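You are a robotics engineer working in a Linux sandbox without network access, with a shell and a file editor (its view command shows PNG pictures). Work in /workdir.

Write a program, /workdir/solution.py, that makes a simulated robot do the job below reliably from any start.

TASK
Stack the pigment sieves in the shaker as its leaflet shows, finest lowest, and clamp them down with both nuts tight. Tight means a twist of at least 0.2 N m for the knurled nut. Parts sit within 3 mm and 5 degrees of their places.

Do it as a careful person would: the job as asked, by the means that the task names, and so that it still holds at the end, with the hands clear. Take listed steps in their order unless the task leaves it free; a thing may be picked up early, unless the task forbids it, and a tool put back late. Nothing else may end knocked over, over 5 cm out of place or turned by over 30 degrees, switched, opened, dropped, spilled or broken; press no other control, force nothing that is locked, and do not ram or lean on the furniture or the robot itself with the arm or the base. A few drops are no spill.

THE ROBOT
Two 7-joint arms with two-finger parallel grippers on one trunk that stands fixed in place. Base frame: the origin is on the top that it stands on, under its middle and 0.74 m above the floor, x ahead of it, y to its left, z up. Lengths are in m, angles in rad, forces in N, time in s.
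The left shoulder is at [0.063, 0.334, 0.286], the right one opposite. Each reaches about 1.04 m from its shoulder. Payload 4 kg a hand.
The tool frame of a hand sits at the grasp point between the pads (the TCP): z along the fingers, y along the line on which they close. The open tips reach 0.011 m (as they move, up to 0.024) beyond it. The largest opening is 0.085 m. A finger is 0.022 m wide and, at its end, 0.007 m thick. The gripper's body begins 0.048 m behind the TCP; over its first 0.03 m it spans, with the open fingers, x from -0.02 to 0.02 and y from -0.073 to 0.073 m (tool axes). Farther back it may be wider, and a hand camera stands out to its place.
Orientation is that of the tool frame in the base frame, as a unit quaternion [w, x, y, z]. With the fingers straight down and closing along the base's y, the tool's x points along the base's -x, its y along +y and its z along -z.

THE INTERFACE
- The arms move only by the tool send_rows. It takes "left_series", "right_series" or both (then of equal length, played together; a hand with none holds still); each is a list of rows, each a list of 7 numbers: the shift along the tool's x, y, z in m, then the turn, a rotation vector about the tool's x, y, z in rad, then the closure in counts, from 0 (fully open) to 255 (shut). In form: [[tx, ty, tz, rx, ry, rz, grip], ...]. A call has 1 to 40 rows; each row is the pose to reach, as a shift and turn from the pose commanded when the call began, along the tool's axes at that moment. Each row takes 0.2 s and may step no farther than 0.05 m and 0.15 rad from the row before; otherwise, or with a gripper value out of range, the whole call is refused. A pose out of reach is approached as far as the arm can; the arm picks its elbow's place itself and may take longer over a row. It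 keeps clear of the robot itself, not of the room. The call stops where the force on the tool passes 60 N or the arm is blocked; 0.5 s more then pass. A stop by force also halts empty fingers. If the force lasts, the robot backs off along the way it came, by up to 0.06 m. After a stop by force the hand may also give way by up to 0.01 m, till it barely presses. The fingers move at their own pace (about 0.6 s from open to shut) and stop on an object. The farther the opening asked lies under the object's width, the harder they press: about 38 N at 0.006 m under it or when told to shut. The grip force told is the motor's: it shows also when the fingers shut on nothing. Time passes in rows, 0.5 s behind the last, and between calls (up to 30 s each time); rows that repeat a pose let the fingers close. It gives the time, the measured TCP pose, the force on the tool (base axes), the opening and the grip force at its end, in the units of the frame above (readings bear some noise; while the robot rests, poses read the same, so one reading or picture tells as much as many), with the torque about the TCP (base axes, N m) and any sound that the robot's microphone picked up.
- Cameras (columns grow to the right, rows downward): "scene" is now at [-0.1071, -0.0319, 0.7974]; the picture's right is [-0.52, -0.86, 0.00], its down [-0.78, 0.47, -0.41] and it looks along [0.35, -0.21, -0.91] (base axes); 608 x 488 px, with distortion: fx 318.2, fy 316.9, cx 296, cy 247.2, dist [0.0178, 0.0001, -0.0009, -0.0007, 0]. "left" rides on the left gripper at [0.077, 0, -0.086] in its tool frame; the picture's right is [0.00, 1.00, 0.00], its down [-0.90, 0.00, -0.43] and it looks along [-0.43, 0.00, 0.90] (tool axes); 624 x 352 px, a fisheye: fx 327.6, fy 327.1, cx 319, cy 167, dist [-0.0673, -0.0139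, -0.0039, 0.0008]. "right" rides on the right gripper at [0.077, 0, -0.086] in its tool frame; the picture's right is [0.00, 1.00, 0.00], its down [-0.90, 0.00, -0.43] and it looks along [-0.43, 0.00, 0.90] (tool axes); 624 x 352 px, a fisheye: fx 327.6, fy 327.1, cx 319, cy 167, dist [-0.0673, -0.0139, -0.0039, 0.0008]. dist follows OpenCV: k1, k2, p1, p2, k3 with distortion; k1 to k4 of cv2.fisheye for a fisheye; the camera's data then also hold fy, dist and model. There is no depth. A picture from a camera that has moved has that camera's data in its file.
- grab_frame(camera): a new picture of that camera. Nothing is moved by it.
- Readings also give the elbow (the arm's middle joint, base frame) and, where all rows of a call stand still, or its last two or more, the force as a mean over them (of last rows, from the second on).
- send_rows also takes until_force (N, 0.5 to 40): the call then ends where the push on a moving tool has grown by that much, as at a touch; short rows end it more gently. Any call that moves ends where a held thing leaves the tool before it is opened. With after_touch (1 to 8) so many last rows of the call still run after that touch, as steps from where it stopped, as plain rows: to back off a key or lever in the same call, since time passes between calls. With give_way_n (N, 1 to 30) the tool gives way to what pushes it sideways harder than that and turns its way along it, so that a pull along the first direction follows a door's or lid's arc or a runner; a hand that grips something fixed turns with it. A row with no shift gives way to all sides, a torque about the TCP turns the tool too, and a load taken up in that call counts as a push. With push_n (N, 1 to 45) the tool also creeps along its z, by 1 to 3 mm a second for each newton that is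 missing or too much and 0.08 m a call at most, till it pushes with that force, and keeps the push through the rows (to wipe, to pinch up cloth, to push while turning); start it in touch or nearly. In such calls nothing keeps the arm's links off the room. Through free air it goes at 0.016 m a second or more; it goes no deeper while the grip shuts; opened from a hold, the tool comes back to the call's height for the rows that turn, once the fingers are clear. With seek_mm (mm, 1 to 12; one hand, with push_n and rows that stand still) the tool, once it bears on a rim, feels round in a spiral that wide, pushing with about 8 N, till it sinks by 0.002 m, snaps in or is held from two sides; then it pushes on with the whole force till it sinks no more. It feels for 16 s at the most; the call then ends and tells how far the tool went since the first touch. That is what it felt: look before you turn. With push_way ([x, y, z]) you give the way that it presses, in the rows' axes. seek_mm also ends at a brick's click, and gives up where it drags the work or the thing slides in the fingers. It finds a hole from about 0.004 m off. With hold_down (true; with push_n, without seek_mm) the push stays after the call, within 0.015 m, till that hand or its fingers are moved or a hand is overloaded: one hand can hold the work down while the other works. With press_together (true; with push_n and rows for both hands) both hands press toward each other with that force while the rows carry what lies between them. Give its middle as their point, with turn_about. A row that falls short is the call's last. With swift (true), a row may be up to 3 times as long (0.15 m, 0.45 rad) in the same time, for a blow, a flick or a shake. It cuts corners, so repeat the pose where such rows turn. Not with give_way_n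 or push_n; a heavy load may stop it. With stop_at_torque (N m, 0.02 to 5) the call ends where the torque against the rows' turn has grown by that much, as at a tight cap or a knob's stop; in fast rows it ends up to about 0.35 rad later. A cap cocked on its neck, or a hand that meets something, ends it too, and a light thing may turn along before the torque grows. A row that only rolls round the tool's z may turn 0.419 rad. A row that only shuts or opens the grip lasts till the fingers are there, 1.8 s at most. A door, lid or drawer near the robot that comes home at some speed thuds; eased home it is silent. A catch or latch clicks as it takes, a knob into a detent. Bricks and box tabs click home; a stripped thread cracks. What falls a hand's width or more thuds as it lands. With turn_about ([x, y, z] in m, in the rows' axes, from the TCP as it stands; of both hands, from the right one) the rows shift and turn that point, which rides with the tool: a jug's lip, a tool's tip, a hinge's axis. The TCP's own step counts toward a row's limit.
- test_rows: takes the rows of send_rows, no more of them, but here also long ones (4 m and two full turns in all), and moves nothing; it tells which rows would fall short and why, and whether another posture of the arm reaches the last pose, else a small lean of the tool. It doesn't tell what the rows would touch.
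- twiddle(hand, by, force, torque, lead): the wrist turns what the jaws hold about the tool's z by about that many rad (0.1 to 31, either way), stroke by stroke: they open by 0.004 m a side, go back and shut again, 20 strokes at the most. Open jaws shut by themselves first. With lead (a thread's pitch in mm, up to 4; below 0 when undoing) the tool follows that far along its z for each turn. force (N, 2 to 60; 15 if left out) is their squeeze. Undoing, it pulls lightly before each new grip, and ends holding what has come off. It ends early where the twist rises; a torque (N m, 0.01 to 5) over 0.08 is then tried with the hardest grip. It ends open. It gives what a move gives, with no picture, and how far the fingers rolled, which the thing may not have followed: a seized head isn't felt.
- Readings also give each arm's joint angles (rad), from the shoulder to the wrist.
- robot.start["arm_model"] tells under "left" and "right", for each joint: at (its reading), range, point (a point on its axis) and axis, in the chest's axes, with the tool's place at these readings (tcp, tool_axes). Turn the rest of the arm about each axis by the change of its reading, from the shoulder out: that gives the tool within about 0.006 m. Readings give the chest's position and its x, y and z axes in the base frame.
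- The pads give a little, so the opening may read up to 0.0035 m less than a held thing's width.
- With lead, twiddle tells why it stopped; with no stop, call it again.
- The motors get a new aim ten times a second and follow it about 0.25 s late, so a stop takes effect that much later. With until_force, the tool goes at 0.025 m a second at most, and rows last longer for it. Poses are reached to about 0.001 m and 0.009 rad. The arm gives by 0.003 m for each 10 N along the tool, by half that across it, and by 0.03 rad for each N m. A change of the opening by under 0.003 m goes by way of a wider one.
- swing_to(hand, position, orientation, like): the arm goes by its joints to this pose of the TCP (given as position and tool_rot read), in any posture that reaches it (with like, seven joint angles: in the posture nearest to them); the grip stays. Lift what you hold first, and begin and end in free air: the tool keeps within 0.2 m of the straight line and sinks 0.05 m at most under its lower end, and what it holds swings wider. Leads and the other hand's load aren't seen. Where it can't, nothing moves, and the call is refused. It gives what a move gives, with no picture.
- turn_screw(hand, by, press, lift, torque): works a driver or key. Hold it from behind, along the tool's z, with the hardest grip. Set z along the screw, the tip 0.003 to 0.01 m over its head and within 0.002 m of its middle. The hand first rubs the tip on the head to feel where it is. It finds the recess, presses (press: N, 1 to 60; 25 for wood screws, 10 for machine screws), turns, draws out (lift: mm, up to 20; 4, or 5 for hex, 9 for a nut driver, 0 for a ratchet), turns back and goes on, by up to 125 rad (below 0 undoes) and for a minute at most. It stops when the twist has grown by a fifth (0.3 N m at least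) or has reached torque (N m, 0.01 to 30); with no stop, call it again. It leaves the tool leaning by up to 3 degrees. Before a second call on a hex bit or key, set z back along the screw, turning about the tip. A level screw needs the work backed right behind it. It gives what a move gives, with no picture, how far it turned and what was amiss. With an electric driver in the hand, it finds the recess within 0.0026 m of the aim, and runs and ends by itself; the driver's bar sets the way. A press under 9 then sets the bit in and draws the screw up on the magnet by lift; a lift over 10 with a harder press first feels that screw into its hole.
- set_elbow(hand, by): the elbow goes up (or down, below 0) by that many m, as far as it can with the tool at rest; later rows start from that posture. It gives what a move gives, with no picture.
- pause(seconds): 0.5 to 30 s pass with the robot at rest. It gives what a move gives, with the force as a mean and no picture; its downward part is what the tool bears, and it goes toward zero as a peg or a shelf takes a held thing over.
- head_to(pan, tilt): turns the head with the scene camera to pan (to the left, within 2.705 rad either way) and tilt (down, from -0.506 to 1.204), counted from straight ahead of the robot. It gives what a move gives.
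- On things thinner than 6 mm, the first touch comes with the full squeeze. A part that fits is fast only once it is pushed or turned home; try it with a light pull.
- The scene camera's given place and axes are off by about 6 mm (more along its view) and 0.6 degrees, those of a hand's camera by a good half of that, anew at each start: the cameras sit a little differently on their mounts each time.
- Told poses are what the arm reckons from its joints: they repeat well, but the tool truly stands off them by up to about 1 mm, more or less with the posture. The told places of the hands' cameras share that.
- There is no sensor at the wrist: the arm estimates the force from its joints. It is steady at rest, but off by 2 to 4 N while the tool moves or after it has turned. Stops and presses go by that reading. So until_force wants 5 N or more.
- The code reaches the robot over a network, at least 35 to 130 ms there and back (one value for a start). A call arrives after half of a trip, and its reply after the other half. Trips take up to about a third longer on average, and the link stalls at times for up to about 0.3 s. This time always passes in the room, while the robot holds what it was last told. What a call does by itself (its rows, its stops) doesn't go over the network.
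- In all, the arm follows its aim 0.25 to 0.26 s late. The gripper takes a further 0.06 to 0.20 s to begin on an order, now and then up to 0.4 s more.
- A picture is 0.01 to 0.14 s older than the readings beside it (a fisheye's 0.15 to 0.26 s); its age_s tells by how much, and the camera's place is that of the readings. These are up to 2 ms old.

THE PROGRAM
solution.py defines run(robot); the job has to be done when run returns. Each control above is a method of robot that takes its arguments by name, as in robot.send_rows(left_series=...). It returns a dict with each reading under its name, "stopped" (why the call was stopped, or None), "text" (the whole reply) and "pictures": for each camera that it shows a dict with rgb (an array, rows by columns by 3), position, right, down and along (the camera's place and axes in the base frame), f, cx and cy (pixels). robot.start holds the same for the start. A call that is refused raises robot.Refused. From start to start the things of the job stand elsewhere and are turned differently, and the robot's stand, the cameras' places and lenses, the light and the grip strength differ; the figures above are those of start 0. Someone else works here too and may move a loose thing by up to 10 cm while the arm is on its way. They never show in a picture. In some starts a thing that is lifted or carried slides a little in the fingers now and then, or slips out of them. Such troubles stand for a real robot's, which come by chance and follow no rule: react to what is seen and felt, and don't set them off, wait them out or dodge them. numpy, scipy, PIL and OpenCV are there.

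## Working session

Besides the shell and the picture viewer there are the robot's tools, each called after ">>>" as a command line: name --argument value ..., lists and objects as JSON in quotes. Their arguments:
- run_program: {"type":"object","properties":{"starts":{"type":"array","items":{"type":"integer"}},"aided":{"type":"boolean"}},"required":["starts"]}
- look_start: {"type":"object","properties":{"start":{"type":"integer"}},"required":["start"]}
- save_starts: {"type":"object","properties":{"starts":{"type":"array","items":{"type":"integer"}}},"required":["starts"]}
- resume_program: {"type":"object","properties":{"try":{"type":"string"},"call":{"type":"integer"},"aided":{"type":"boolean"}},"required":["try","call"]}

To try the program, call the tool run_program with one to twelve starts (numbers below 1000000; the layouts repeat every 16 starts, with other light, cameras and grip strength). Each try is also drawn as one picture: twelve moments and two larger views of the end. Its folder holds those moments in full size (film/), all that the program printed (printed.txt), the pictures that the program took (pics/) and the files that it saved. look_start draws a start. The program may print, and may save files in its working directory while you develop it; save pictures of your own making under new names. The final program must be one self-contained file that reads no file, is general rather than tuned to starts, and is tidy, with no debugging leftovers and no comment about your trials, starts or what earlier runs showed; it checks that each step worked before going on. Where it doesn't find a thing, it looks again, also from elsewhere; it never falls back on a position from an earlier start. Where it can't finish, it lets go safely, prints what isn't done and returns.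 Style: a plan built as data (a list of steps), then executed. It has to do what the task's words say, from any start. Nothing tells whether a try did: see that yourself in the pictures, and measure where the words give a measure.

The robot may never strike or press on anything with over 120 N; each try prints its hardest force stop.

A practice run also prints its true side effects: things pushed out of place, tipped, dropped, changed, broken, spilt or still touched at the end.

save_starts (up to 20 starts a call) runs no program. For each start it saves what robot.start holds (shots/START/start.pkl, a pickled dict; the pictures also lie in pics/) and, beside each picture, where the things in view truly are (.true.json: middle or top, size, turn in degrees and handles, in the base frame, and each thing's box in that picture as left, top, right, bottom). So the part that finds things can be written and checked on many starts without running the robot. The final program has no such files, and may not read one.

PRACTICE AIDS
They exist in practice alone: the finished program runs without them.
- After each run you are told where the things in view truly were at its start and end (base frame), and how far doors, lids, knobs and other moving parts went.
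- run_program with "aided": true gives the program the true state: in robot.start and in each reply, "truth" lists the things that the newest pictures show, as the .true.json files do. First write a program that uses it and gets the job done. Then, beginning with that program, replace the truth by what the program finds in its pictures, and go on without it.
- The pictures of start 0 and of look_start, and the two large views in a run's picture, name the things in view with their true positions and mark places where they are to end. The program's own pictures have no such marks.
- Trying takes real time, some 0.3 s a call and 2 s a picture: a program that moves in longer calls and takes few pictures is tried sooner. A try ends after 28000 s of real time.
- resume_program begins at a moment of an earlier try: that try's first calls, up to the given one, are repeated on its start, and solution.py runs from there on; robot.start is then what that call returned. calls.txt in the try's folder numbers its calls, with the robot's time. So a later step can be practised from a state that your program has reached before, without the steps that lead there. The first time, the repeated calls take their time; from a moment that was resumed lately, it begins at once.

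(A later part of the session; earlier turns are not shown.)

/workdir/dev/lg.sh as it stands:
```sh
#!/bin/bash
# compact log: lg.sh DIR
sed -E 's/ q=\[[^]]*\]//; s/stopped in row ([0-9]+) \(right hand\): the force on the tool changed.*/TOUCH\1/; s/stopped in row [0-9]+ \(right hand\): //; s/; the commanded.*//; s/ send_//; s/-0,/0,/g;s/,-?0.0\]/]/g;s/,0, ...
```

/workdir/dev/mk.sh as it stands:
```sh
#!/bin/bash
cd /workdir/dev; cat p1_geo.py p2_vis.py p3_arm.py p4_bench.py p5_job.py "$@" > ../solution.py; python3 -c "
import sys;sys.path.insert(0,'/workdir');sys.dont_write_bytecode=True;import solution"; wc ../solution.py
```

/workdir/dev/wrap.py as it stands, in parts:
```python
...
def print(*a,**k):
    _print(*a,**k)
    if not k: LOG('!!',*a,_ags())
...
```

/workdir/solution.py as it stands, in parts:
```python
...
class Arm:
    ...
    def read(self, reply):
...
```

```bash
cd /workdir/dev && cat x_move.py x_cfg.py; cat wrap.py
```

```text
# ---- dev only: leaves parts at random places near their own
import zlib as _z
_RNG=None;_TODO=set()
_run2=run
def run(robot):
    global _RNG
    _RNG=np.random.default_rng(_z.crc32(robot.start['pictures']['scene']['rgb'].tobytes())+_SEED)
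    _TODO.update([RINGS[0],LID,CLAMP,NUTS[_RNG.integers(2)],SIEVES[_RNG.integers(4)]])
    _run2(robot)
_carry=Job.carry
def _bad_carry(self,goal):
    part=self.load;arm=self.arm;b=self.bench
    if part not in _TODO: return _carry(self,goal)
    _TODO.discard(part);P0=self.taken_from
    tip=part is CLAMP and _RNG.random()<_TIP
    while True:
        P=pose(_RNG.uniform(.03,.1)*heading(_RNG.uniform(0,6.28)))@P0@pose(turn=_RNG.uniform(-30,30)*DEG*UP)
        if tip: P=pose([-.031,_RNG.uniform(-.015,.015),0])@P0@pose(turn=_RNG.uniform(-4,4)*DEG*UP)
        pts=np.vstack([apply(P,s.filling()) for s in part.shape.solids]);t=raised(P@inverse(self.grip),.008)
        if (pts[:,:2].min(0)>[.16,-.615]).all() and (pts[:,:2].max(0)<[.45,-.045]).all() and arm.reaches(t) and b.room([t,raised(t,.03),raised(t,.06)],arm.opening+.012,part,self.grip)>.002: break
    LOG('## inject',part.name,_ps(P))
    _carry(self,raised(t,.04));arm.move(t);arm.open_to(arm.opening+.012);arm.move(raised(t,.05));self.travel(raised(P0@inverse(self.grip),.15))
    raise Trouble('injected move')
Job.carry=_bad_carry
PLAN[9:]=[Step(f"fit the {n.name}",Job.fit_part,[n]) for n in NUTS]
_SEED=5;_TIP=.4


# ================= development wrapper (not part of the program) =================
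import pickle as _pk, traceback as _tb
def LOG(*a):
    with np.printoptions(precision=2,suppress=True,linewidth=250): print(*a,file=open('log.txt','a'))
class _Spy:
    def __init__(s,r): s.r=r;s.start=r.start;s.Refused=r.Refused;s.n=0;s.last=r.start;s.truth=r.start.get('truth');s.seen={}
    def __getattr__(s,name):
        def call(**kw):
            rep=getattr(s.r,name)(**kw);s.n+=1
            if name=='grab_frame':
                l=s.last;q=l['right_tool_rot'];s.truth=rep.get('truth')
                _pk.dump(dict(pic=rep['pictures'][kw['camera']],p=np.array(l['right_position']),R=Rotation.from_quat([*q[1:],q[0]]).as_matrix(),truth=s.truth,opening=l['right_opening']),open(f'{s.n:03d}.pkl','wb'))
                ch=[]
                for t in s.truth or []:
                    if 'tilt' not in t: continue
                    k=(t['name'],*t['centre'],t['tilt'],t['yaw'])
                    if k not in s.seen and s.seen: ch.append(f"{t['name'].split()[-1]}{[round(1000*x) for x in t['centre']]}y{t['yaw']:.0f}t{t['tilt']}".replace(' ',''))
                for t in s.truth or []:
                    if 'tilt' in t: s.seen[(t['name'],*t['centre'],t['tilt'],t['yaw'])]=1
                LOG(f'#{s.n} PIC',*ch)
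            elif name=='test_rows': LOG(f'#{s.n} test',rep['text'][:300])
            else:
                s.last=rep;h='left' if 'left_series' in kw else 'right'
                o={k:(len(v) if k.endswith('series') else v) for k,v in kw.items() if k not in('hand','position','orientation','like')}
                f=lambda k,m=1,d=1:str([round(x*m,d) for x in rep[h+k]]).replace(' ','')
                LOG(f"#{s.n} t={rep['time_s']} {name[:5]} {list(o.values())} p={f('_position',1000)} F={f('_contact_force')} op={rep[h+'_opening']*1000:.1f} g={rep[h+'_gripper_force']:.0f} q={f('_joint angles',1,2)}",rep.get('fingers rolled',''),(rep['stopped'] or '')[:110])
            return rep
        return call
_AG=[]
def _ps(T):
    if T is None: return 'None'
    return f"[{T[0,3]*1e3:.1f},{T[1,3]*1e3:.1f},{T[2,3]*1e3:.1f}]y{bearing(T[:3,0])/DEG:.1f}t{tilt_of(T)/DEG:.1f}"
def _hook(cls,name,after=None,before=None):
    f=getattr(cls,name)
    def g(*a,**k):
        if before: before(*a)
        r=f(*a,**k)
        if after: after(r,*a)
        return r
    setattr(cls,name,g)
def _ags():
    ts=list({id(t):(t,a) for t,a in _AG[-5:]}.values())[-2:];_AG.clear()
    return ' '.join(f"(a={a:.2f} d={np.round(np.r_[t.change[:3]*1e3,t.change[3:6]/DEG],1).tolist()})".replace(', ',',').replace('0.0,','0,') for t,a in ts)
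_hook(Target,'agreement',lambda r,t:_AG.append((t,r)))
_hook(Bench,'confirm',lambda r,b,p,*a:LOG('  confirm',p.name,bool(r),_ps(b.places[p]),_ags()),lambda *a:_AG.clear())
_hook(Bench,'find',lambda r,b,p,*a:LOG('  find',p.name,_ps(r),sorted({round(float(x),2) for t,x in _AG if len(t.sights)>1})[-4:]),lambda *a:_AG.clear())
_hook(Job,'check_grip',lambda r,j:LOG('  grip',_ps(j.grip),_ags()),lambda *a:_AG.clear())
_hook(Job,'note_found',lambda r,j,p,*v:p in RINGS[1:] and LOG('  front',p.name,_ps(j.bench.places[p])))
_hook(Job,'choose_grasp',lambda r,j,p:r and LOG('== grasp',p.name,_ps(r.turn),_ps(r.tool),'->',_ps(j.bench.seat(p) if r.stopover is None else r.stopover)))
_hook(Bench,'calibrate',lambda r,b,v:_pk.dump((v[0].camera.mount,v[0].camera.gains),open('cam.cal','wb')))
_print=print
def print(*a,**k):
    _print(*a,**k)
    if not k: LOG('!!',*a,_ags())
_run=run
def run(robot):
    global SPY
    SPY=_Spy(robot)
    try: _run(SPY)
    except Exception: LOG(_tb.format_exc());raise
```

```bash
cd /workdir/dev && ./mk.sh wrap.py x_cfg.py x_move.py && python3 -c "import ast;ast.parse(open('../solution.py').read())"
```

```text
 1393  8125 69205 ../solution.py
```

>>> run_program --starts '[57,59,61,62,63,64]' --aided true

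```text
start 57: the program ran to its end; ended at 693 s after 394 calls; force stops 0; side effects: none; picture: runs/030_start57/film.png
truly, at the start (base frame, m): catch pan middle [0.206, -0.085, 0.026], turned 90.0 degrees; test sieve middle [0.321, -0.575, 0.026], turned 112.0 degrees; test sieve middle [0.261, -0.19, 0.026], turned 77.0 degrees; test sieve middle [0.241, -0.475, 0.026], turned 103.0 degrees; test sieve middle [0.336, -0.09, 0.026], turned 68.0 degrees; sieve cover middle [0.201, -0.575, 0.026], turned 90.0 degrees; clamp bar middle [0.416, -0.33, 0.023], turned 90.0 degrees; knurled nut middle [0.391, -0.474, 0.017], turned -90.0 degrees; knurled nut middle [0.391, -0.186, 0.017], turned -90.0 degrees; sieve shaker base middle [0.271, -0.33, 0.094], turned 90.0 degrees; sieve board middle [0.301, -0.33, 0.01], turned 90.0 degrees; painting t-shirt middle [0.312, -0.774, 0.038], its own corners (two of the hem, then the upper outer ends) [[0.32, -0.854, 0.006], [0.309, -0.782, 0.005], [0.41, -0.725, 0.005], [0.236, -0.829, 0.005]], the middle of its top edge [0.336, -0.686, 0.012], 20% lying open; basket middle [0.321, -0.778, 0.035], turned 0.0 degrees; empty paint tube middle [0.211, 0.098, 0.045], turned 90.0 degrees
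truly, at the end (base frame, m): catch pan middle [0.271, -0.33, 0.038], turned 119.0 degrees; test sieve middle [0.271, -0.33, 0.064], turned 92.0 degrees; test sieve middle [0.271, -0.33, 0.09], turned 89.0 degrees; test sieve middle [0.27, -0.33, 0.116], turned 89.0 degrees; test sieve middle [0.271, -0.33, 0.142], turned 89.0 degrees; sieve cover middle [0.271, -0.33, 0.169], turned 76.0 degrees; clamp bar middle [0.271, -0.33, 0.166], turned 90.0 degrees; knurled nut middle [0.271, -0.39, 0.184], turned -90.0 degrees; knurled nut middle [0.271, -0.27, 0.184], turned -67.0 degrees; sieve shaker base middle [0.271, -0.33, 0.094], turned 90.0 degrees; sieve board middle [0.301, -0.33, 0.01], turned 90.0 degrees; brass nozzle middle [0.211, 0.158, 0.029], turned 90.0 degrees; brass screw cap middle [0.206, 0.44, 0.008], turned -90.0 degrees; palm knob middle [0.211, 0.51, 0.012], turned -90.0 degrees; leaflet middle [-0.112, -0.326, 0.133], turned 93.0 degrees
Could not fit the catch pan: injected move.
Could not fit the 500 um sieve: injected move.
Could not fit the cover: injected move.
Could not fit the clamp bar: injected move.
Could not fit the second nut: injected move.
Could not fit the second nut: the fingers met something.
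Could not fit the second nut: the fingers met something.
The sieves are stacked and clamped.

start 59: the program ran to its end; ended at 653 s after 395 calls; force stops 0; side effects: none; picture: runs/030_start59/film.png
truly, at the start (base frame, m): catch pan middle [0.206, -0.085, 0.026], turned 90.0 degrees; test sieve middle [0.321, -0.575, 0.026], turned 112.0 degrees; test sieve middle [0.261, -0.19, 0.026], turned 77.0 degrees; test sieve middle [0.241, -0.475, 0.026], turned 103.0 degrees; test sieve middle [0.336, -0.09, 0.026], turned 68.0 degrees; sieve cover middle [0.201, -0.575, 0.026], turned 90.0 degrees; clamp bar middle [0.416, -0.33, 0.023], turned 90.0 degrees; knurled nut middle [0.391, -0.474, 0.017], turned -90.0 degrees; knurled nut middle [0.391, -0.186, 0.017], turned -90.0 degrees; sieve shaker base middle [0.271, -0.33, 0.094], turned 90.0 degrees; sieve board middle [0.301, -0.33, 0.01], turned 90.0 degrees; painting t-shirt middle [0.312, -0.774, 0.038], its own corners (two of the hem, then the upper outer ends) [[0.32, -0.854, 0.006], [0.309, -0.782, 0.005], [0.41, -0.725, 0.005], [0.236, -0.829, 0.005]], the middle of its top edge [0.336, -0.686, 0.012], 20% lying open; basket middle [0.321, -0.778, 0.035], turned 0.0 degrees; empty paint tube middle [0.211, 0.098, 0.045], turned 90.0 degrees; brass nozzle middle [0.211, 0.158, 0.029], turned 90.0 degrees
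truly, at the end (base frame, m): catch pan middle [0.271, -0.33, 0.038], turned 87.0 degrees; test sieve middle [0.27, -0.33, 0.064], turned 90.0 degrees; test sieve middle [0.269, -0.33, 0.09], turned 90.0 degrees; test sieve middle [0.268, -0.33, 0.116], turned 90.0 degrees; test sieve middle [0.269, -0.33, 0.142], turned 90.0 degrees; sieve cover middle [0.27, -0.33, 0.169], turned 99.0 degrees; clamp bar middle [0.271, -0.331, 0.166], turned 90.0 degrees; knurled nut middle [0.271, -0.39, 0.184], turned -90.0 degrees; knurled nut middle [0.271, -0.27, 0.184], turned -68.0 degrees; sieve shaker base middle [0.271, -0.33, 0.094], turned 90.0 degrees; sieve board middle [0.301, -0.33, 0.01], turned 90.0 degrees; brass nozzle middle [0.211, 0.158, 0.029], turned 90.0 degrees; brass screw cap middle [0.206, 0.44, 0.008], turned -90.0 degrees; palm knob middle [0.211, 0.51, 0.012], turned -90.0 degrees; leaflet middle [-0.119, -0.286, 0.133], turned 93.0 degrees
Could not fit the catch pan: injected move.
Could not fit the 125 um sieve: injected move.
Could not fit the 1000 um sieve: the 1000 um sieve does not sit in its place.
Could not fit the cover: injected move.
Could not fit the clamp bar: injected move.
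Could not fit the second nut: injected move.
The sieves are stacked and clamped.

start 61: the program ran to its end; ended at 573 s after 344 calls; force stops 0; side effects: none; picture: runs/030_start61/film.png
truly, at the start (base frame, m): catch pan middle [0.206, -0.085, 0.026], turned 90.0 degrees; test sieve middle [0.321, -0.575, 0.026], turned 112.0 degrees; test sieve middle [0.261, -0.19, 0.026], turned 77.0 degrees; test sieve middle [0.241, -0.475, 0.026], turned 103.0 degrees; test sieve middle [0.336, -0.09, 0.026], turned 68.0 degrees; sieve cover middle [0.201, -0.575, 0.026], turned 90.0 degrees; clamp bar middle [0.416, -0.33, 0.023], turned 90.0 degrees; knurled nut middle [0.391, -0.474, 0.017], turned -90.0 degrees; knurled nut middle [0.391, -0.186, 0.017], turned -90.0 degrees; sieve shaker base middle [0.271, -0.33, 0.094], turned 90.0 degrees; sieve board middle [0.301, -0.33, 0.01], turned 90.0 degrees; painting t-shirt middle [0.312, -0.774, 0.038], its own corners (two of the hem, then the upper outer ends) [[0.32, -0.854, 0.006], [0.308, -0.782, 0.005], [0.41, -0.725, 0.005], [0.236, -0.829, 0.005]], the middle of its top edge [0.336, -0.687, 0.012], 20% lying open; basket middle [0.321, -0.778, 0.035], turned 0.0 degrees; empty paint tube middle [0.211, 0.098, 0.045], turned 90.0 degrees
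truly, at the end (base frame, m): catch pan middle [0.271, -0.33, 0.038], turned 82.0 degrees; test sieve middle [0.271, -0.33, 0.064], turned 91.0 degrees; test sieve middle [0.271, -0.33, 0.09], turned 90.0 degrees; test sieve middle [0.271, -0.33, 0.116], turned 90.0 degrees; test sieve middle [0.271, -0.33, 0.142], turned 89.0 degrees; sieve cover middle [0.271, -0.33, 0.169], turned 100.0 degrees; clamp bar middle [0.271, -0.33, 0.166], turned 90.0 degrees; knurled nut middle [0.271, -0.39, 0.184], turned -90.0 degrees; knurled nut middle [0.271, -0.27, 0.184], turned -68.0 degrees; sieve shaker base middle [0.271, -0.33, 0.094], turned 90.0 degrees; sieve board middle [0.301, -0.33, 0.01], turned 90.0 degrees; brass nozzle middle [0.211, 0.158, 0.029], turned 90.0 degrees; brass screw cap middle [0.206, 0.44, 0.008], turned -90.0 degrees; palm knob middle [0.211, 0.51, 0.012], turned -90.0 degrees
Could not fit the catch pan: injected move.
Could not fit the 125 um sieve: injected move.
Could not fit the cover: injected move.
Could not fit the clamp bar: injected move.
Could not fit the second nut: injected move.
The sieves are stacked and clamped.

start 62: the program ran to its end; ended at 600 s after 350 calls; force stops 0; side effects: none; picture: runs/030_start62/film.png
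truly, at the start (base frame, m): catch pan middle [0.206, -0.085, 0.026], turned 90.0 degrees; test sieve middle [0.321, -0.575, 0.026], turned 112.0 degrees; test sieve middle [0.261, -0.19, 0.026], turned 77.0 degrees; test sieve middle [0.241, -0.475, 0.026], turned 103.0 degrees; test sieve middle [0.336, -0.09, 0.026], turned 68.0 degrees; sieve cover middle [0.201, -0.575, 0.026], turned 90.0 degrees; clamp bar middle [0.416, -0.33, 0.023], turned 90.0 degrees; knurled nut middle [0.391, -0.474, 0.017], turned -90.0 degrees; knurled nut middle [0.391, -0.186, 0.017], turned -90.0 degrees; sieve board middle [0.301, -0.33, 0.01], turned 90.0 degrees; sieve shaker base middle [0.271, -0.33, 0.094], turned 90.0 degrees; painting t-shirt middle [0.312, -0.774, 0.038], its own corners (two of the hem, then the upper outer ends) [[0.32, -0.854, 0.006], [0.308, -0.782, 0.005], [0.41, -0.725, 0.005], [0.236, -0.829, 0.005]], the middle of its top edge [0.336, -0.687, 0.012], 20% lying open; basket middle [0.321, -0.778, 0.035], turned 0.0 degrees; empty paint tube middle [0.211, 0.098, 0.045], turned 90.0 degrees
truly, at the end (base frame, m): catch pan middle [0.271, -0.33, 0.038], turned 128.0 degrees; test sieve middle [0.27, -0.33, 0.064], turned 89.0 degrees; test sieve middle [0.27, -0.33, 0.09], turned 91.0 degrees; test sieve middle [0.27, -0.33, 0.116], turned 90.0 degrees; test sieve middle [0.271, -0.331, 0.142], turned 90.0 degrees; sieve cover middle [0.271, -0.331, 0.169], turned 92.0 degrees; clamp bar middle [0.271, -0.33, 0.166], turned 90.0 degrees; knurled nut middle [0.271, -0.39, 0.184], turned -79.0 degrees; knurled nut middle [0.271, -0.27, 0.184], turned -89.0 degrees; sieve shaker base middle [0.271, -0.33, 0.094], turned 90.0 degrees; sieve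 board middle [0.301, -0.33, 0.01], turned 90.0 degrees; brass nozzle middle [0.211, 0.158, 0.029], turned 90.0 degrees; brass screw cap middle [0.206, 0.44, 0.008], turned -90.0 degrees; leaflet middle [-0.102, -0.335, 0.133], turned 91.0 degrees; palm knob middle [0.211, 0.51, 0.012], turned -90.0 degrees
Could not fit the catch pan: injected move.
Could not fit the 1000 um sieve: injected move.
Could not fit the cover: injected move.
Could not fit the clamp bar: injected move.
Could not fit the first nut: injected move.
The sieves are stacked and clamped.

start 63: the program ran to its end; ended at 742 s after 443 calls; force stops 0; side effects: none; picture: runs/030_start63/film.png
truly, at the start (base frame, m): catch pan middle [0.206, -0.085, 0.026], turned 90.0 degrees; test sieve middle [0.321, -0.575, 0.026], turned 112.0 degrees; test sieve middle [0.261, -0.19, 0.026], turned 77.0 degrees; test sieve middle [0.241, -0.475, 0.026], turned 103.0 degrees; test sieve middle [0.336, -0.09, 0.026], turned 68.0 degrees; sieve cover middle [0.201, -0.575, 0.026], turned 90.0 degrees; clamp bar middle [0.416, -0.33, 0.023], turned 90.0 degrees; knurled nut middle [0.391, -0.474, 0.017], turned -90.0 degrees; knurled nut middle [0.391, -0.186, 0.017], turned -90.0 degrees; sieve shaker base middle [0.271, -0.33, 0.094], turned 90.0 degrees; sieve board middle [0.301, -0.33, 0.01], turned 90.0 degrees; painting t-shirt middle [0.312, -0.774, 0.038], its own corners (two of the hem, then the upper outer ends) [[0.32, -0.854, 0.006], [0.309, -0.782, 0.005], [0.41, -0.725, 0.005], [0.236, -0.829, 0.005]], the middle of its top edge [0.336, -0.686, 0.012], 20% lying open; empty paint tube middle [0.211, 0.098, 0.045], turned 90.0 degrees; basket middle [0.321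, -0.778, 0.035], turned 0.0 degrees
truly, at the end (base frame, m): catch pan middle [0.27, -0.33, 0.038], turned 108.0 degrees; test sieve middle [0.269, -0.33, 0.064], turned 90.0 degrees; test sieve middle [0.269, -0.33, 0.09], turned 89.0 degrees; test sieve middle [0.27, -0.33, 0.116], turned 89.0 degrees; test sieve middle [0.27, -0.33, 0.142], turned 90.0 degrees; sieve cover middle [0.271, -0.33, 0.169], turned 100.0 degrees; clamp bar middle [0.27, -0.33, 0.166], turned 90.0 degrees; knurled nut middle [0.271, -0.39, 0.184], turned -111.0 degrees; knurled nut middle [0.271, -0.27, 0.184], turned -82.0 degrees; sieve shaker base middle [0.271, -0.33, 0.094], turned 90.0 degrees; sieve board middle [0.301, -0.33, 0.01], turned 90.0 degrees; brass nozzle middle [0.211, 0.158, 0.029], turned 90.0 degrees; brass screw cap middle [0.206, 0.44, 0.008], turned -90.0 degrees; palm knob middle [0.211, 0.51, 0.012], turned -90.0 degrees
Could not fit the catch pan: injected move.
Could not fit the 1000 um sieve: injected move.
Could not fit the cover: injected move.
Could not fit the clamp bar: it slipped out of the fingers.
Could not fit the clamp bar: injected move.
Could not fit the first nut: injected move.
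Could not fit the first nut: the fingers missed the first nut.
Could not fit the second nut: it slipped out of the fingers.
The sieves are stacked and clamped.

start 64: the program ran to its end; ended at 654 s after 394 calls; force stops 0; side effects: none; picture: runs/030_start64/film.png
truly, at the start (base frame, m): catch pan middle [0.206, -0.085, 0.026], turned 90.0 degrees; test sieve middle [0.321, -0.575, 0.026], turned 112.0 degrees; test sieve middle [0.261, -0.19, 0.026], turned 77.0 degrees; test sieve middle [0.241, -0.475, 0.026], turned 103.0 degrees; test sieve middle [0.336, -0.09, 0.026], turned 68.0 degrees; sieve cover middle [0.201, -0.575, 0.026], turned 90.0 degrees; clamp bar middle [0.416, -0.33, 0.023], turned 90.0 degrees; knurled nut middle [0.391, -0.474, 0.017], turned -90.0 degrees; knurled nut middle [0.391, -0.186, 0.017], turned -90.0 degrees; sieve shaker base middle [0.271, -0.33, 0.094], turned 90.0 degrees; sieve board middle [0.301, -0.33, 0.01], turned 90.0 degrees; painting t-shirt middle [0.312, -0.774, 0.038], its own corners (two of the hem, then the upper outer ends) [[0.32, -0.854, 0.006], [0.308, -0.782, 0.005], [0.41, -0.725, 0.005], [0.236, -0.829, 0.005]], the middle of its top edge [0.336, -0.687, 0.012], 20% lying open; basket middle [0.321, -0.778, 0.035], turned 0.0 degrees; empty paint tube middle [0.211, 0.098, 0.045], turned 90.0 degrees
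truly, at the end (base frame, m): catch pan middle [0.271, -0.329, 0.038], turned 82.0 degrees; test sieve middle [0.271, -0.329, 0.064], turned 90.0 degrees; test sieve middle [0.271, -0.329, 0.09], turned 91.0 degrees; test sieve middle [0.271, -0.329, 0.116], turned 89.0 degrees; test sieve middle [0.271, -0.33, 0.142], turned 89.0 degrees; sieve cover middle [0.271, -0.33, 0.169], turned 61.0 degrees; clamp bar middle [0.271, -0.329, 0.166], turned 90.0 degrees; knurled nut middle [0.271, -0.39, 0.184], turned -65.0 degrees; knurled nut middle [0.27, -0.27, 0.184], turned -90.0 degrees; sieve shaker base middle [0.271, -0.33, 0.094], turned 90.0 degrees; sieve board middle [0.301, -0.33, 0.01], turned 90.0 degrees; brass nozzle middle [0.211, 0.158, 0.029], turned 90.0 degrees; brass screw cap middle [0.206, 0.44, 0.008], turned -90.0 degrees; palm knob middle [0.211, 0.51, 0.012], turned -90.0 degrees
Could not fit the catch pan: injected move.
Could not fit the 500 um sieve: injected move.
Could not fit the cover: injected move.
Could not fit the clamp bar: injected move.
Could not fit the clamp bar: the fingers met something.
Could not fit the first nut: it slipped out of the fingers.
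Could not fit the first nut: injected move.
The sieves are stacked and clamped.
```

```bash
cd /workdir/dev; grep -n "!!" ../runs/030_start59/log.txt | cut -c1-120; n=$(grep -n "does not sit" ../runs/030_start59/log.txt | cut -d: -f1); sed -n "$((n-45)),$((n+25))p" ../runs/030_start59/log.txt | sed 's/ q=\[[^]]*\]//' | cut -c1-190
```

```text
72:!! Could not fit the catch pan: injected move. 
138:!! Could not fit the 125 um sieve: injected move. 
278:!! Could not fit the 1000 um sieve: the 1000 um sieve does not sit in its place. (a=0.07 d=[0.1,0.1,0,0,0,0.0]) (a=0
337:!! Could not fit the cover: injected move. 
399:!! Could not fit the clamp bar: injected move. 
489:!! Could not fit the second nut: injected move. 
532:!! The sieves are stacked and clamped. 
#164 t=291.4 send_ [3] p=[307.1,-329.3,186.9] F=[-0.8,1.1,-0.4] op=30.0 g=0  
#165 t=292.6 pause [0.6] p=[306.6,-329.4,186.4] F=[-0.8,1.2,-0.9] op=30.0 g=0  
#166 PIC sieve[271,-330,116]y89t0
  confirm shaker True [270.9,-329.7,9.0]y90.0t0.0 (a=1.00 d=[-0.1,0.1,0,0,0,-0.1])
  confirm 500 um sieve True [271.2,-329.5,99.0]y90.0t0.0 (a=0.76 d=[0.2,0.3,0,0,0,0.0]) (a=0.89 d=[-0.2,-1.1,0.1,-2.4,0.3,0.0])
== grasp 1000 um sieve [-0.0,0.0,0.0]y0.0t0.0 [0.0,-35.7,37.0]y-0.0t180.0 -> [270.9,-329.7,125.0]y90.0t0.0
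#167 t=293.6 send_ [1] p=[306.7,-329.4,186.5] F=[-0.9,0.7,-0.8] op=30.0 g=0  
#168 t=301.8 send_ [38] p=[369.4,-102.7,120.7] F=[-0.7,0.1,0.2] op=30.0 g=0  
#169 t=303.0 pause [0.6] p=[369.4,-102.8,121.2] F=[-1.3,0.5,0.0] op=30.0 g=0  
#170 PIC
  confirm 1000 um sieve True [335.9,-90.3,9.0]y69.0t0.0 (a=0.75 d=[-0.1,-0.2,0,0,0,0.0]) (a=0.93 d=[0.1,-0.1,-1.1,1.2,-2.1,0.0])
#171 t=305.3 send_ [8, 9] p=[368.8,-102.6,80.6] F=[-0.4,-1.4,1.3] op=30.0 g=0  
#172 t=307.3 send_ [7, 8] p=[369.6,-103.6,54.5] F=[1.1,-0.6,0.2] op=30.0 g=0  
#173 t=308.9 send_ [5, 6] p=[369.2,-103.3,45.7] F=[-1.0,-0.1,-0.2] op=30.0 g=0  
#174 t=310.0 send_ [1] p=[369.2,-103.4,45.8] F=[-1.1,-0.8,0.0] op=4.1 g=26  
#175 t=311.4 send_ [4] p=[369.2,-103.4,104.1] F=[-0.1,-0.7,-1.6] op=4.1 g=26  
#176 t=312.6 pause [0.6] p=[369.2,-103.3,103.6] F=[-0.6,-1.1,-1.6] op=4.1 g=25  
#177 PIC sieve[336,-90,84]y69t0
  grip [-0.0,-35.7,37.0]y-0.0t180.0 (a=0.87 d=[0,0.1,-0.3,0,0,0.0]) (a=0.97 d=[-0.6,-0.4,0.3,-1.2,0.3,0.0])
#178 t=317.9 send_ [22] p=[305.4,-329.0,192.7] F=[0.9,1.0,-0.4] op=4.1 g=25  
#179 t=319.1 pause [0.6] p=[305.8,-328.9,192.6] F=[0.7,1.4,-0.5] op=4.1 g=25  
#180 PIC sieve[270,-329,173]y90t0
  grip [-0.0,-35.7,37.0]y-0.0t180.0 (a=0.75 d=[0,0.3,0.3,0,0,0.0]) (a=0.94 d=[0.4,0.3,-2.2,-1.6,0.9,0.0])
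  confirm shaker True [270.9,-330.4,9.0]y90.0t0.0 (a=1.00 d=[0,-0.6,0,0,0,0.0])
#181 t=320.6 send_ [4, 8] p=[306.7,-329.3,180.1] F=[-1.4,-1.1,-0.6] op=4.1 g=25  
#182 t=321.9 send_ [4, 6] p=[307.1,-330.5,173.1] F=[0.0,0.1,-0.5] op=4.1 g=26  
#183 t=324.3 send_ [9, 6] p=[306.8,-330.3,161.8] F=[0.3,0.3,0.5] op=4.1 g=26  stopped in row 9 (right hand): the force on the tool changed by as much as was asked; the commanded pose now l
#184 t=325.4 send_ [1] p=[306.7,-330.4,161.7] F=[1.3,0.5,-0.8] op=30.0 g=0  
#185 t=326.6 send_ [3] p=[306.6,-330.1,211.5] F=[0.7,-0.9,-0.5] op=30.0 g=0  
#186 t=327.9 pause [0.6] p=[306.8,-330.2,211.5] F=[0.5,0.0,-1.2] op=30.0 g=0  
#187 PIC sieve[270,-330,90]y90t0 sieve[269,-330,116]y90t0 sieve[268,-330,142]y90t0
  confirm shaker True [270.9,-330.2,9.0]y89.9t0.0 (a=1.00 d=[0,0.2,0,0,0,-0.1])
  confirm 1000 um sieve True [267.8,-330.4,125.0]y90.0t0.0 (a=0.76 d=[-3.1,-0.1,0,0,0,0.0]) (a=0.90 d=[-0.2,-0.5,-1.9,1.1,-1.1,0.0])
#188 t=334.8 send_ [31] p=[309.5,-398.6,225.3] F=[-0.1,0.3,-0.8] op=30.0 g=0  
#189 t=336.2 send_ [1] p=[309.5,-398.6,225.2] F=[0.0,0.1,-0.5] op=85.3 g=0  
#190 t=337.4 pause [0.6] p=[309.5,-398.6,225.2] F=[0.0,0.2,-0.9] op=85.3 g=0  
#191 PIC
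#192 t=343.1 send_ [25] p=[306.3,-260.2,223.5] F=[-0.8,-0.6,-1.9] op=85.3 g=0  
#193 t=344.2 pause [0.6] p=[306.3,-260.2,223.6] F=[-0.6,-1.0,-1.6] op=85.3 g=0  
#194 PIC
  find 1000 um sieve [267.6,-330.5,125.0]y-0.8t0.0 [0.2, 0.22, 0.69, 0.76]
#195 t=348.7 send_ [14] p=[407.4,-330.7,225.1] F=[-1.5,-0.9,-0.8] op=85.3 g=0  
#196 t=349.9 pause [0.6] p=[407.4,-330.7,225.1] F=[-1.6,-0.8,-1.0] op=85.3 g=0  
#197 PIC
  front 1000 um sieve [267.6,-330.5,125.0]y90.0t0.0
!! Could not fit the 1000 um sieve: the 1000 um sieve does not sit in its place. (a=0.07 d=[0.1,0.1,0,0,0,0.0]) (a=0.11 d=[0.3,-4.1,-0.3,-11.7,-10.2,0.0])
#198 t=350.7 send_ [1] p=[407.4,-330.7,225.1] F=[-1.8,-0.8,-1.0] op=85.3 g=0  
== grasp 1000 um sieve [-0.0,0.0,0.0]y0.0t0.0 [0.0,-35.7,37.0]y-0.0t180.0 -> [270.9,-330.2,125.0]y89.9t0.0
#199 t=357.8 send_ [1] p=[407.4,-330.7,225.1] F=[-0.5,-0.8,0.1] op=30.0 g=0  
#200 t=362.4 send_ [20] p=[303.4,-330.7,236.4] F=[1.1,0.3,-1.4] op=30.0 g=0  
#201 t=363.6 pause [0.6] p=[303.4,-330.7,236.5] F=[1.2,0.0,-1.1] op=30.0 g=0  
#202 PIC
  confirm 1000 um sieve True [267.8,-330.1,125.0]y90.0t0.0 (a=0.74 d=[0.2,0.3,0,0,0,0.0]) (a=0.90 d=[-0.1,-0.7,-2.3,1.4,-1.5,0.0])
#203 t=365.9 send_ [8, 9] p=[303.4,-330.6,196.8] F=[-0.5,-0.4,1.7] op=30.0 g=0  
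#204 t=367.8 send_ [7, 8] p=[303.5,-330.6,170.2] F=[-0.2,1.5,-0.4] op=30.0 g=0  
#205 t=369.4 send_ [5, 6] p=[303.3,-330.2,161.8] F=[-0.7,-1.0,-0.7] op=30.0 g=0  
#206 t=370.6 send_ [1] p=[303.5,-330.3,161.9] F=[0.1,-1.0,-0.4] op=4.1 g=25  
#207 t=371.5 send_ [2] p=[303.2,-329.9,197.2] F=[0.5,-0.8,-2.9] op=4.1 g=25  
#208 t=372.7 pause [0.6] p=[303.0,-329.8,196.9] F=[0.2,-0.6,-1.8] op=4.1 g=26  
#209 PIC sieve[270,-330,64]y90t0 sieve[269,-330,90]y90t0 sieve[268,-330,116]y90t0 sieve[267,-330,177]y90t0
  grip [-0.0,-35.7,37.0]y-0.0t180.0 (a=0.77 d=[0,0.2,0.7,0,0,0.0]) (a=0.96 d=[0.3,0.3,-2.1,-1.5,1.0,0.0])
#210 t=373.8 send_ [2] p=[307.0,-330.6,191.6] F=[0.5,-0.5,-2.0] op=4.1 g=26  
#211 t=375.0 pause [0.6] p=[307.1,-330.5,191.9] F=[0.4,-0.7,-1.7] op=4.1 g=26  
#212 PIC sieve[271,-330,172]y90t0
  grip [-0.0,-35.7,37.0]y-0.0t180.0 (a=0.73 d=[0,-0,1.1,0,0,0.0]) (a=0.90 d=[0.7,0.8,-3.0,-1.6,1.3,0.0])
  confirm shaker True [270.9,-330.4,9.0]y89.9t0.0 (a=1.00 d=[-0.1,-0.2,0,0,0,0.0])
#213 t=376.3 send_ [3, 8] p=[306.5,-330.0,179.7] F=[-0.2,-1.0,-0.6] op=4.1 g=25  
#214 t=377.7 send_ [4, 6] p=[306.3,-330.7,173.3] F=[0.1,-0.3,0.2] op=4.1 g=25  
#215 t=379.3 send_ [9, 6] p=[306.8,-330.5,170.1] F=[-0.9,0.7,-0.2] op=4.1 g=26  stopped in row 5 (right hand): the force on the tool changed by as much as was asked; the commanded pose now l
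#216 t=380.9 send_ [5, 8] p=[306.2,-330.6,179.5] F=[0.7,0.3,-1.7] op=4.1 g=25  
#217 t=382.2 send_ [4, 10] p=[305.9,-330.6,192.6] F=[-1.0,-0.1,0.3] op=4.1 g=25  
```

```bash
cd /workdir/dev && n=$(grep -n "second nut: injected" ../runs/030_start57/log.txt | cut -d: -f1); sed -n "$((n)),$((n+75))p" ../runs/030_start57/log.txt | sed 's/ q=\[[^]]*\]//' | grep -v pause | cut -c1-170
```

```text
!! Could not fit the second nut: injected move. 
#345 t=609.5 send_ [1] p=[391.6,-185.6,186.2] F=[-1.2,-0.2,0.6] op=0.0 g=25  
#346 t=612.1 send_ [10] p=[457.1,-232.3,224.3] F=[-1.9,-1.4,-0.6] op=0.0 g=25  
#347 t=613.5 send_ [1] p=[456.9,-232.3,224.2] F=[-1.3,-1.0,-0.3] op=85.3 g=0  
#349 PIC nut[390,-279,17]y-108t0
#350 t=620.5 send_ [25] p=[399.5,-106.6,224.7] F=[-0.6,-0.8,-0.4] op=85.3 g=0  
#352 PIC
  find second nut [390.0,-279.4,9.0]y-0.1t0.0 [0.66, 0.7, 0.86, 0.98]
#353 t=624.1 send_ [1] p=[399.5,-106.7,224.7] F=[0.2,-0.9,-0.2] op=85.3 g=0  
== grasp second nut [0.0,0.0,0.0]y0.0t0.0 [0.0,0.0,27.0]y-90.0t180.0 -> [271.1,-270.0,176.5]y89.9t0.0
#354 t=625.8 send_ [1] p=[399.5,-106.6,224.6] F=[0.2,-0.9,-0.2] op=40.5 g=0  
#355 t=627.2 set_e [0.3] p=[399.3,-106.7,224.6] F=[-0.2,-0.6,-0.6] op=40.0 g=0  
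#356 t=629.1 send_ [6] p=[398.7,-105.8,320.7] F=[1.0,-0.6,-2.6] op=40.5 g=0  
#357 t=632.1 swing [] p=[360.3,-335.7,299.9] F=[-0.2,1.7,-2.0] op=40.0 g=0  
#358 t=634.9 send_ [11] p=[388.1,-279.4,110.4] F=[-1.0,-0.1,0.9] op=40.0 g=0  
#360 PIC
  confirm second nut True [389.3,-279.7,9.0]y89.9t0.0 (a=1.00 d=[-0.7,-0.2,0,0,0,0.0])
#361 t=638.5 send_ [8, 9] p=[389.8,-279.6,71.2] F=[0.5,-1.2,-0.7] op=40.0 g=0  
#362 t=640.5 send_ [7, 8] p=[389.5,-280.1,44.1] F=[-0.7,0.5,1.0] op=40.0 g=0  
#363 t=642.3 send_ [5, 6] p=[389.5,-279.4,41.2] F=[0.0,-0.6,1.2] op=40.5 g=0  stopped in row 5 (right hand): the force on the tool changed by as much as was asked; the co
!! Could not fit the second nut: the fingers met something. 
#364 t=644.7 send_ [9] p=[389.0,-280.7,225.2] F=[-0.2,0.3,-2.5] op=40.5 g=0  
== grasp second nut [0.0,0.0,0.0]y45.0t0.0 [0.0,0.0,27.0]y-90.0t180.0 -> [271.1,-270.0,176.5]y89.9t0.0
#365 t=645.6 send_ [1] p=[389.1,-280.6,224.7] F=[0.0,-0.6,-2.1] op=40.5 g=0  
#366 t=649.2 send_ [15] p=[389.1,-279.3,110.6] F=[-0.1,0.6,0.4] op=40.5 g=0  
#368 PIC
  confirm second nut True [389.7,-279.4,9.0]y89.9t0.0 (a=0.92 d=[0.4,0.3,0,0,0,0.0])
#369 t=652.8 send_ [8, 9] p=[389.6,-279.4,71.8] F=[2.0,0.1,0.4] op=40.0 g=0  
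#370 t=654.9 send_ [7, 8] p=[390.3,-279.3,43.7] F=[-0.4,-0.5,-0.1] op=40.0 g=0  
#371 t=656.2 send_ [4, 6] p=[390.3,-279.4,41.2] F=[-0.6,0.4,0.2] op=40.5 g=0  stopped in row 4 (right hand): the force on the tool changed by as much as was asked; the co
!! Could not fit the second nut: the fingers met something. 
#372 t=658.6 send_ [9] p=[388.9,-280.0,225.3] F=[-0.2,0.2,-1.5] op=40.5 g=0  
== grasp second nut [0.0,0.0,0.0]y-45.0t0.0 [0.0,0.0,27.0]y-90.0t180.0 -> [271.1,-270.0,176.5]y89.9t0.0
#373 t=659.5 send_ [1] p=[389.1,-280.0,225.1] F=[-0.9,0.2,-0.9] op=40.5 g=0  
#374 t=665.0 send_ [24] p=[389.3,-278.9,110.5] F=[-0.3,0.7,-0.4] op=40.0 g=0  
#376 PIC
  confirm second nut True [389.3,-279.3,9.0]y89.9t0.0 (a=1.00 d=[-0.3,0.1,0,0,0,0.0])
#377 t=668.6 send_ [8, 9] p=[390.3,-279.4,71.0] F=[0.2,0.4,1.6] op=40.0 g=0  
#378 t=670.6 send_ [7, 8] p=[389.1,-279.4,44.3] F=[0.9,-1.2,0.0] op=40.0 g=0  
#379 t=672.2 send_ [5, 6] p=[389.4,-279.6,36.2] F=[-1.9,-0.9,0.6] op=40.0 g=0  
#380 t=673.5 send_ [1] p=[389.4,-279.8,36.0] F=[-1.1,1.1,0.1] op=23.5 g=31  
#381 t=674.5 send_ [2] p=[389.1,-279.0,71.1] F=[-1.3,0.1,-2.1] op=23.5 g=30  
#383 PIC nut[389,-280,52]y-112t0
  grip [-0.0,-0.0,27.0]y-90.0t180.0 (a=1.00 d=[0,0,0,0,0,0.0]) (a=1.00 d=[0.7,-0,-1.1,0.1,1.1,0.0])
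#384 t=681.7 send_ [25] p=[271.4,-270.4,227.2] F=[-0.2,0.6,-0.5] op=23.5 g=31  
#386 PIC nut[272,-270,208]y-67t0
  grip [-0.0,-0.0,27.0]y-90.0t180.0 (a=0.72 d=[0,0,-0.3,0,0,0.0]) (a=0.90 d=[3.1,0,-3.9,-0.3,0.8,0.0])
  confirm shaker True [270.8,-330.3,9.0]y90.0t0.0 (a=1.00 d=[-0.1,-0.3,0,0,0,0.1])
#387 t=684.4 send_ [3, 8] p=[271.2,-269.7,215.9] F=[-1.5,-1.5,1.0] op=23.5 g=31  
#388 t=685.9 send_ [4, 6] p=[270.6,-270.2,208.5] F=[-1.1,2.3,-0.2] op=23.5 g=31  
#389 t=687.5 send_ [6, 6] p=[270.7,-270.2,203.8] F=[0.0,-1.0,-0.3] op=23.5 g=31  stopped in row 5 (right hand): the force on the tool changed by as much as was asked; the
#390 t=688.5 send_ [1] p=[270.7,-270.2,203.7] F=[-0.3,-0.6,-0.8] op=40.0 g=0  
#391 t=689.8 send_ [3] p=[270.6,-270.3,253.9] F=[1.6,-0.3,-1.7] op=40.0 g=0  
#393 PIC nut[271,-270,184]y-67t0
  confirm shaker True [270.9,-330.0,9.0]y89.8t0.0 (a=1.00 d=[0,0.3,0,0,0,-0.2])
  confirm second nut True [271.4,-269.9,176.5]y90.0t0.0 (a=0.94 d=[0.6,0.3,0,0,0,0.0])
#394 t=692.6 send_ [4] p=[270.7,-271.1,319.8] F=[1.2,-0.4,-2.2] op=40.0 g=0  
!! The sieves are stacked and clamped. 
```

```bash
cd /workdir/dev && cat > q8.py <<'E'
import sys,glob,pickle,numpy as np,re
for R in sys.argv[1:]:
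    try: L=open(R+'/log.txt').read()
    except: continue
    last={};hist=[]
    for m in re.finditer(r'(sieve|pan|cover|base)\[(-?\d+),(-?\d+),(\d+)\]',L):
        k,x,y,z=m[1],int(m[2]),int(m[3]),int(m[4])
        if abs(x-271)<8 and abs(y+330)<8:
            for i,(kk,zz) in enumerate([('pan',38),('sieve',64),('sieve',90),('sieve',116),('sieve',142),('cover',169)]):
                if k==kk and abs(z-zz)<=1: last[i]=(x-271,y+330)
    if len(last)==6: print(R[-11:],[last[i] for i in range(6)], '<<<' if max(np.hypot(*v) for v in last.values())>=2 else '')
E
python3 q8.py ../runs/02[0-8]_* ../runs/030_* | tr -d ' '
```

```text
024_start11[(1,0),(0,0),(0,-1),(0,-1),(0,0),(0,-1)]
024_start15[(0,0),(0,-1),(0,0),(0,-1),(0,-1),(0,-2)]<<<
024_start16[(0,0),(0,0),(0,0),(0,0),(0,0),(0,-1)]
024_start17[(0,0),(0,0),(0,0),(0,0),(0,0),(1,0)]
024_start18[(0,0),(-1,-1),(-1,-1),(0,-1),(1,-2),(1,-1)]<<<
024_start20[(1,0),(1,0),(1,-1),(1,-1),(1,-1),(2,-2)]<<<
024_start21[(1,0),(1,0),(1,0),(1,0),(1,-1),(2,-1)]<<<
/024_start8[(1,0),(1,0),(0,0),(1,-1),(1,-1),(2,-1)]<<<
025_start17[(0,-1),(0,-1),(0,-1),(0,-1),(0,-1),(1,-2)]<<<
025_start23[(0,0),(0,-1),(0,-1),(0,0),(0,-1),(-1,-1)]
025_start24[(0,-1),(0,-1),(0,-1),(0,-2),(0,-2),(0,-2)]<<<
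025_start26[(1,0),(1,-1),(1,-1),(1,0),(0,0),(0,-1)]
025_start28[(-3,-2),(-3,-2),(-3,-2),(-3,-2),(-3,-3),(-3,-2)]<<<
025_start29[(-1,0),(-1,0),(0,0),(0,0),(0,0),(0,0)]
025_start30[(0,0),(0,0),(0,0),(0,0),(0,0),(0,0)]
025_start31[(1,1),(1,1),(1,0),(1,0),(1,0),(2,0)]<<<
026_start33[(0,4),(1,4),(1,4),(1,4),(0,4),(1,4)]<<<
026_start35[(1,0),(1,0),(1,-1),(2,-1),(1,-1),(2,-1)]<<<
026_start36[(-1,0),(-1,0),(0,-1),(0,-1),(0,-1),(0,-1)]
026_start37[(1,0),(1,0),(0,0),(1,0),(1,0),(2,0)]<<<
026_start38[(1,-1),(0,-1),(0,-1),(0,-1),(1,-1),(0,-1)]
026_start40[(0,0),(0,0),(0,-1),(0,0),(0,-1),(0,-1)]
026_start41[(0,0),(0,0),(0,-2),(0,-2),(0,-2),(1,-2)]<<<
027_start34[(0,0),(1,0),(0,0),(0,0),(0,-1),(1,-1)]
027_start44[(0,0),(1,0),(1,0),(1,0),(0,0),(1,0)]
027_start45[(-1,0),(-1,0),(-1,0),(-1,0),(-1,-1),(0,0)]
027_start46[(0,0),(0,-1),(0,-1),(0,-1),(0,-2),(0,-1)]<<<
027_start47[(1,0),(1,-1),(1,-1),(1,-1),(2,-1),(2,-2)]<<<
027_start48[(0,0),(0,-1),(0,-1),(0,0),(0,-1),(0,-2)]<<<
027_start50[(1,0),(1,0),(1,-1),(1,-1),(1,-1),(1,-2)]<<<
027_start51[(1,0),(2,-1),(2,-2),(2,-2),(2,-2),(2,-2)]<<<
027_start52[(1,0),(1,0),(1,0),(1,0),(0,0),(1,0)]
027_start53[(0,0),(0,0),(0,0),(0,-1),(0,-1),(1,-1)]
028_start46[(1,0),(1,-1),(0,-1),(0,-1),(1,-1),(1,-1)]
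028_start47[(0,0),(1,0),(0,0),(1,0),(1,0),(1,-1)]
028_start54[(0,0),(1,0),(1,0),(1,0),(0,-1),(1,0)]
028_start55[(1,0),(1,0),(1,0),(1,-1),(1,-1),(1,-1)]
028_start56[(0,0),(0,0),(1,-1),(1,-1),(0,-1),(1,-1)]
028_start57[(0,0),(0,0),(0,0),(0,0),(0,0),(1,0)]
030_start57[(0,0),(0,0),(0,0),(-1,0),(0,0),(0,0)]
030_start59[(0,0),(-1,0),(-2,0),(-3,0),(-2,0),(-1,0)]<<<
030_start61[(0,0),(0,0),(0,0),(0,0),(0,0),(0,-1)]
030_start62[(0,0),(-1,0),(-1,0),(-1,0),(0,-1),(0,-1)]
030_start63[(-1,0),(-2,1),(-1,0),(-1,0),(-1,0),(0,0)]<<<
030_start64[(0,1),(0,1),(0,1),(0,1),(0,0),(0,0)]
```

```bash
cd /workdir/dev && for f in ev.py q5.py q6.py q7.py tw.py; do echo "--- $f"; cat $f; done; python3 ev.py ../runs/027_*
```

```text
--- ev.py
import sys,re,subprocess
for d in sys.argv[1:]:
    L=subprocess.run(['./lg.sh',d.rstrip('/').split('/')[-1]],capture_output=True,text=True).stdout.splitlines();print('=====',d[-10:])
    for i,l in enumerate(L):
        if l.startswith('!! Could'):
            prev=[x for x in L[:i] if x.startswith('#') and 'PIC' not in x][-1]
            pics=' '.join(x.split('PIC')[1] for x in L[i:i+22] if 'PIC' in x)
            pics=re.sub(r' (basket|tube|yoke|nozzle|leaflet|cap|knob)\S+','',pics)
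            f=[x.strip() for x in L[i:i+40] if x.startswith('  find')][:2]
            print(l[13:].split(' (')[0][:70],'|',' '.join(prev.split()[:1]),re.search(r'p=\S+',prev)[0],re.search(r'op=.*',prev)[0][:22],'|',' '.join(pics.split()[:2]),'|',*[re.sub(r'find [a-z0-9 ]+','',x) for x in f])
--- q5.py
import sys,re,subprocess,collections
res=collections.defaultdict(list)
for d in sys.argv[1:]:
    L=subprocess.run(['./lg.sh',d.rstrip('/').split('/')[-1]],capture_output=True,text=True).stdout.splitlines()
    name=None;gz=None;armed=False
    for i,l in enumerate(L):
        m=re.match(r'== grasp (.*?) \[.*-> \[[^,]+,[^,]+,([^\]]+)\]',l)
        if m: name,sz=m[1],float(m[2]);armed=False
        m=re.match(r'  grip \[[^,]+,[^,]+,([^\]]+)\]\S*t180',l)
        if m: gz=float(m[1]);armed=L[i+1].startswith('  confirm shaker')
        if l.startswith('!!'): armed=False
        if armed and 'TOUCH' in l:
            z=float(re.search(r'p=\[[^,]+,[^,]+,([^\]]+)\]',l)[1]);res[name].append(round(z-gz-sz,1));armed=False
for k,v in res.items(): print(k,sorted(v))
--- q6.py
import sys,re,subprocess,collections,numpy as np
res=collections.defaultdict(list)
for d in sys.argv[1:]:
    if d.endswith('026_start34'): continue
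    L=subprocess.run(['./lg.sh',d.rstrip('/').split('/')[-1]],capture_output=True,text=True).stdout.splitlines()
    name=None;sh=None
    for i,l in enumerate(L[:-1]):
        m=re.match(r'== grasp (.*?) \[',l)
        if m: name=m[1].replace('first ','').replace('second ','')
        if not name: continue
        A=[float(x) for x in re.findall(r'a=([0-9.]+)',l)]
        if l.startswith('  grip'):
            res['grip2 '+name if L[i+1].startswith('  confirm shaker') else 'grip1 '+name].append(A[0] if len(A)==1 else min(A))
            op=[x for x in L[i-3:i] if 'op=' in x][-1];res['width '+name].append(float(re.search(r'op=(\S+)',op)[1]))
        m=re.match(r'  confirm (.*?) (True|False) \[([^\]]+)\]y(\S+)t(\S+)',l)
        if m and A:
            n=m[1].replace('first ','').replace('second ','');p=np.array([float(x) for x in m[3].split(',')])
            if n=='shaker':
                res['shaker'].append(A[0]);sh=p;shy=np.radians(float(m[4]))
            elif L[i-1].startswith('  confirm shaker'):
                res['seatA '+n].append(max(A))
                off=p[:2]-sh[:2]
                if n=='nut': off=off-(60 if 'second' in m[1] else -60)*np.array([np.cos(shy),np.sin(shy)])
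                res['seatOff '+n].append(-round(float(np.linalg.norm(off)),1))
            else: res['appr '+n].append(max(A))
for k in sorted(res):
    v=sorted(res[k]);print(f'{k:24}',len(v),v[:7],'med',v[len(v)//2],'max',v[-1])
--- q7.py
import sys,re,glob,numpy as np
R=dict(pan=(38,38),sieve=(38,38),cover=(38,38),bar=(75,14),nut=(13,13))
for d in sys.argv[1:]:
    if d.endswith('026_start34'): continue
    for l in open(d+'/log.txt'):
        m=re.match(r'  confirm (.*?) (True|False) (\S+) \(a=(\S+) d=\[.*?\]\) \(a=(\S+) d=\[(.*?)\]\)',l)
        if m and float(m[5])>max(.55,float(m[4])+.11):
            v=[float(x) for x in m[6].split(',')]+[0]*6;r=R[m[1].split()[-1]]
            t=np.hypot(r[0]*np.radians(v[3]),r[1]*np.radians(v[4]))
            if v[2]+t<4 and v[2]-t<-3.3: print(d[-11:],l.strip()[8:150])
--- tw.py
import sys,re
for d in sys.argv[1:]:
    out=[];last={};pend=None
    for l in open(d+'/log.txt'):
        if 'PIC' in l:
            for m in re.finditer(r'nut\[2\d\d,(-\d+),(1[78]\d)\]y(-?\d+)t(\d+)',l):
                k='AB'[int(m[1])>-330]
                if k not in last: out.append(f'({k}0={m[3]})')
                last[k]=m[3]
            if pend: out[-1]+=f'>{last.get(pend)}';pend=None
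        if ' twidd ' in l:
            y=float(re.search(r'p=\[\S+?,(\S+?),',l)[1]);a=re.search(r'twidd \[(\S+), \S+, (\S+),',l);r=re.search(r'q=\S+ (\S+) ?(.*)',l);pend='AB'[y>-330]
            out.append(f"{pend}{'' if float(a[2])<.1 else '!'+a[2][2:]+':'}{float(r[1]):.1f}{'' if 'torque asked' in r[2] else '~'+r[2][-8:-4]}")
    print(d[-7:],*out)
===== 27_start34
fit the cover: it slipped out of the fingers.  | #142 p=[357.8,-574.9,86.1] op=0.0 g=26  the held  | cover[279,-575,26]y90t0 | [279.1,-575.3,9.0]y0.0t0.0 [1.0]
===== 27_start44
===== 27_start45
screw on the first nut: it slipped out of the fingers.  | #200 p=[361.7,-389.4,85.3] op=0.0 g=33  the held  | nut[373,-422,17]y-106t0 | [373.6,-421.9,9.0]y-0.0t0.0 [0.63, 0.64, 0.76, 0.99]
===== 27_start46
fit the 125 um sieve: the fingers missed the 125 um sieve.  | #54 p=[354.7,-562.3,46.5] op=30.0 g=0   | sieve[326,-497,26]y114t0 | [325.3,-496.7,9.0]y0.1t0.0 [0.95]
===== 27_start47
fit the 125 um sieve: the 125 um sieve does not sit right in the finge | #55 p=[354.0,-561.6,104.3] op=4.5 g=37   | sieve[388,-548,26]y80t0 | [271.0,-329.9,9.0]y89.9t0.0 [0.44, 0.47, 1.0] [387.6,-547.9,9.0]y-0.1t0.0 [0.94]
fit the 250 um sieve: it slipped out of the fingers.  | #113 p=[296.3,-197.5,104.0] op=0.0 g=33   | sieve[290,-191,26]y78t0 | [290.1,-191.1,9.0]y0.2t0.0 [0.92]
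===== 27_start48
===== 27_start50
fit the 1000 um sieve: it slipped out of the fingers.  | #121 p=[386.8,-248.4,103.7] op=0.0 g=34  the held  | sieve[355,-155,26]y74t0 nut[395,-190,17]y-91t0 | [354.2,-154.5,9.0]y-0.3t0.0 [0.96]
===== 27_start51
fit the 250 um sieve: the fingers missed the 250 um sieve.  | #76 p=[296.5,-197.8,46.3] op=29.9 g=0   | sieve[215,-138,26]y75t0 | [215.7,-136.9,9.0]y0.8t0.0 [0.99]
===== 27_start52
===== 27_start53
```

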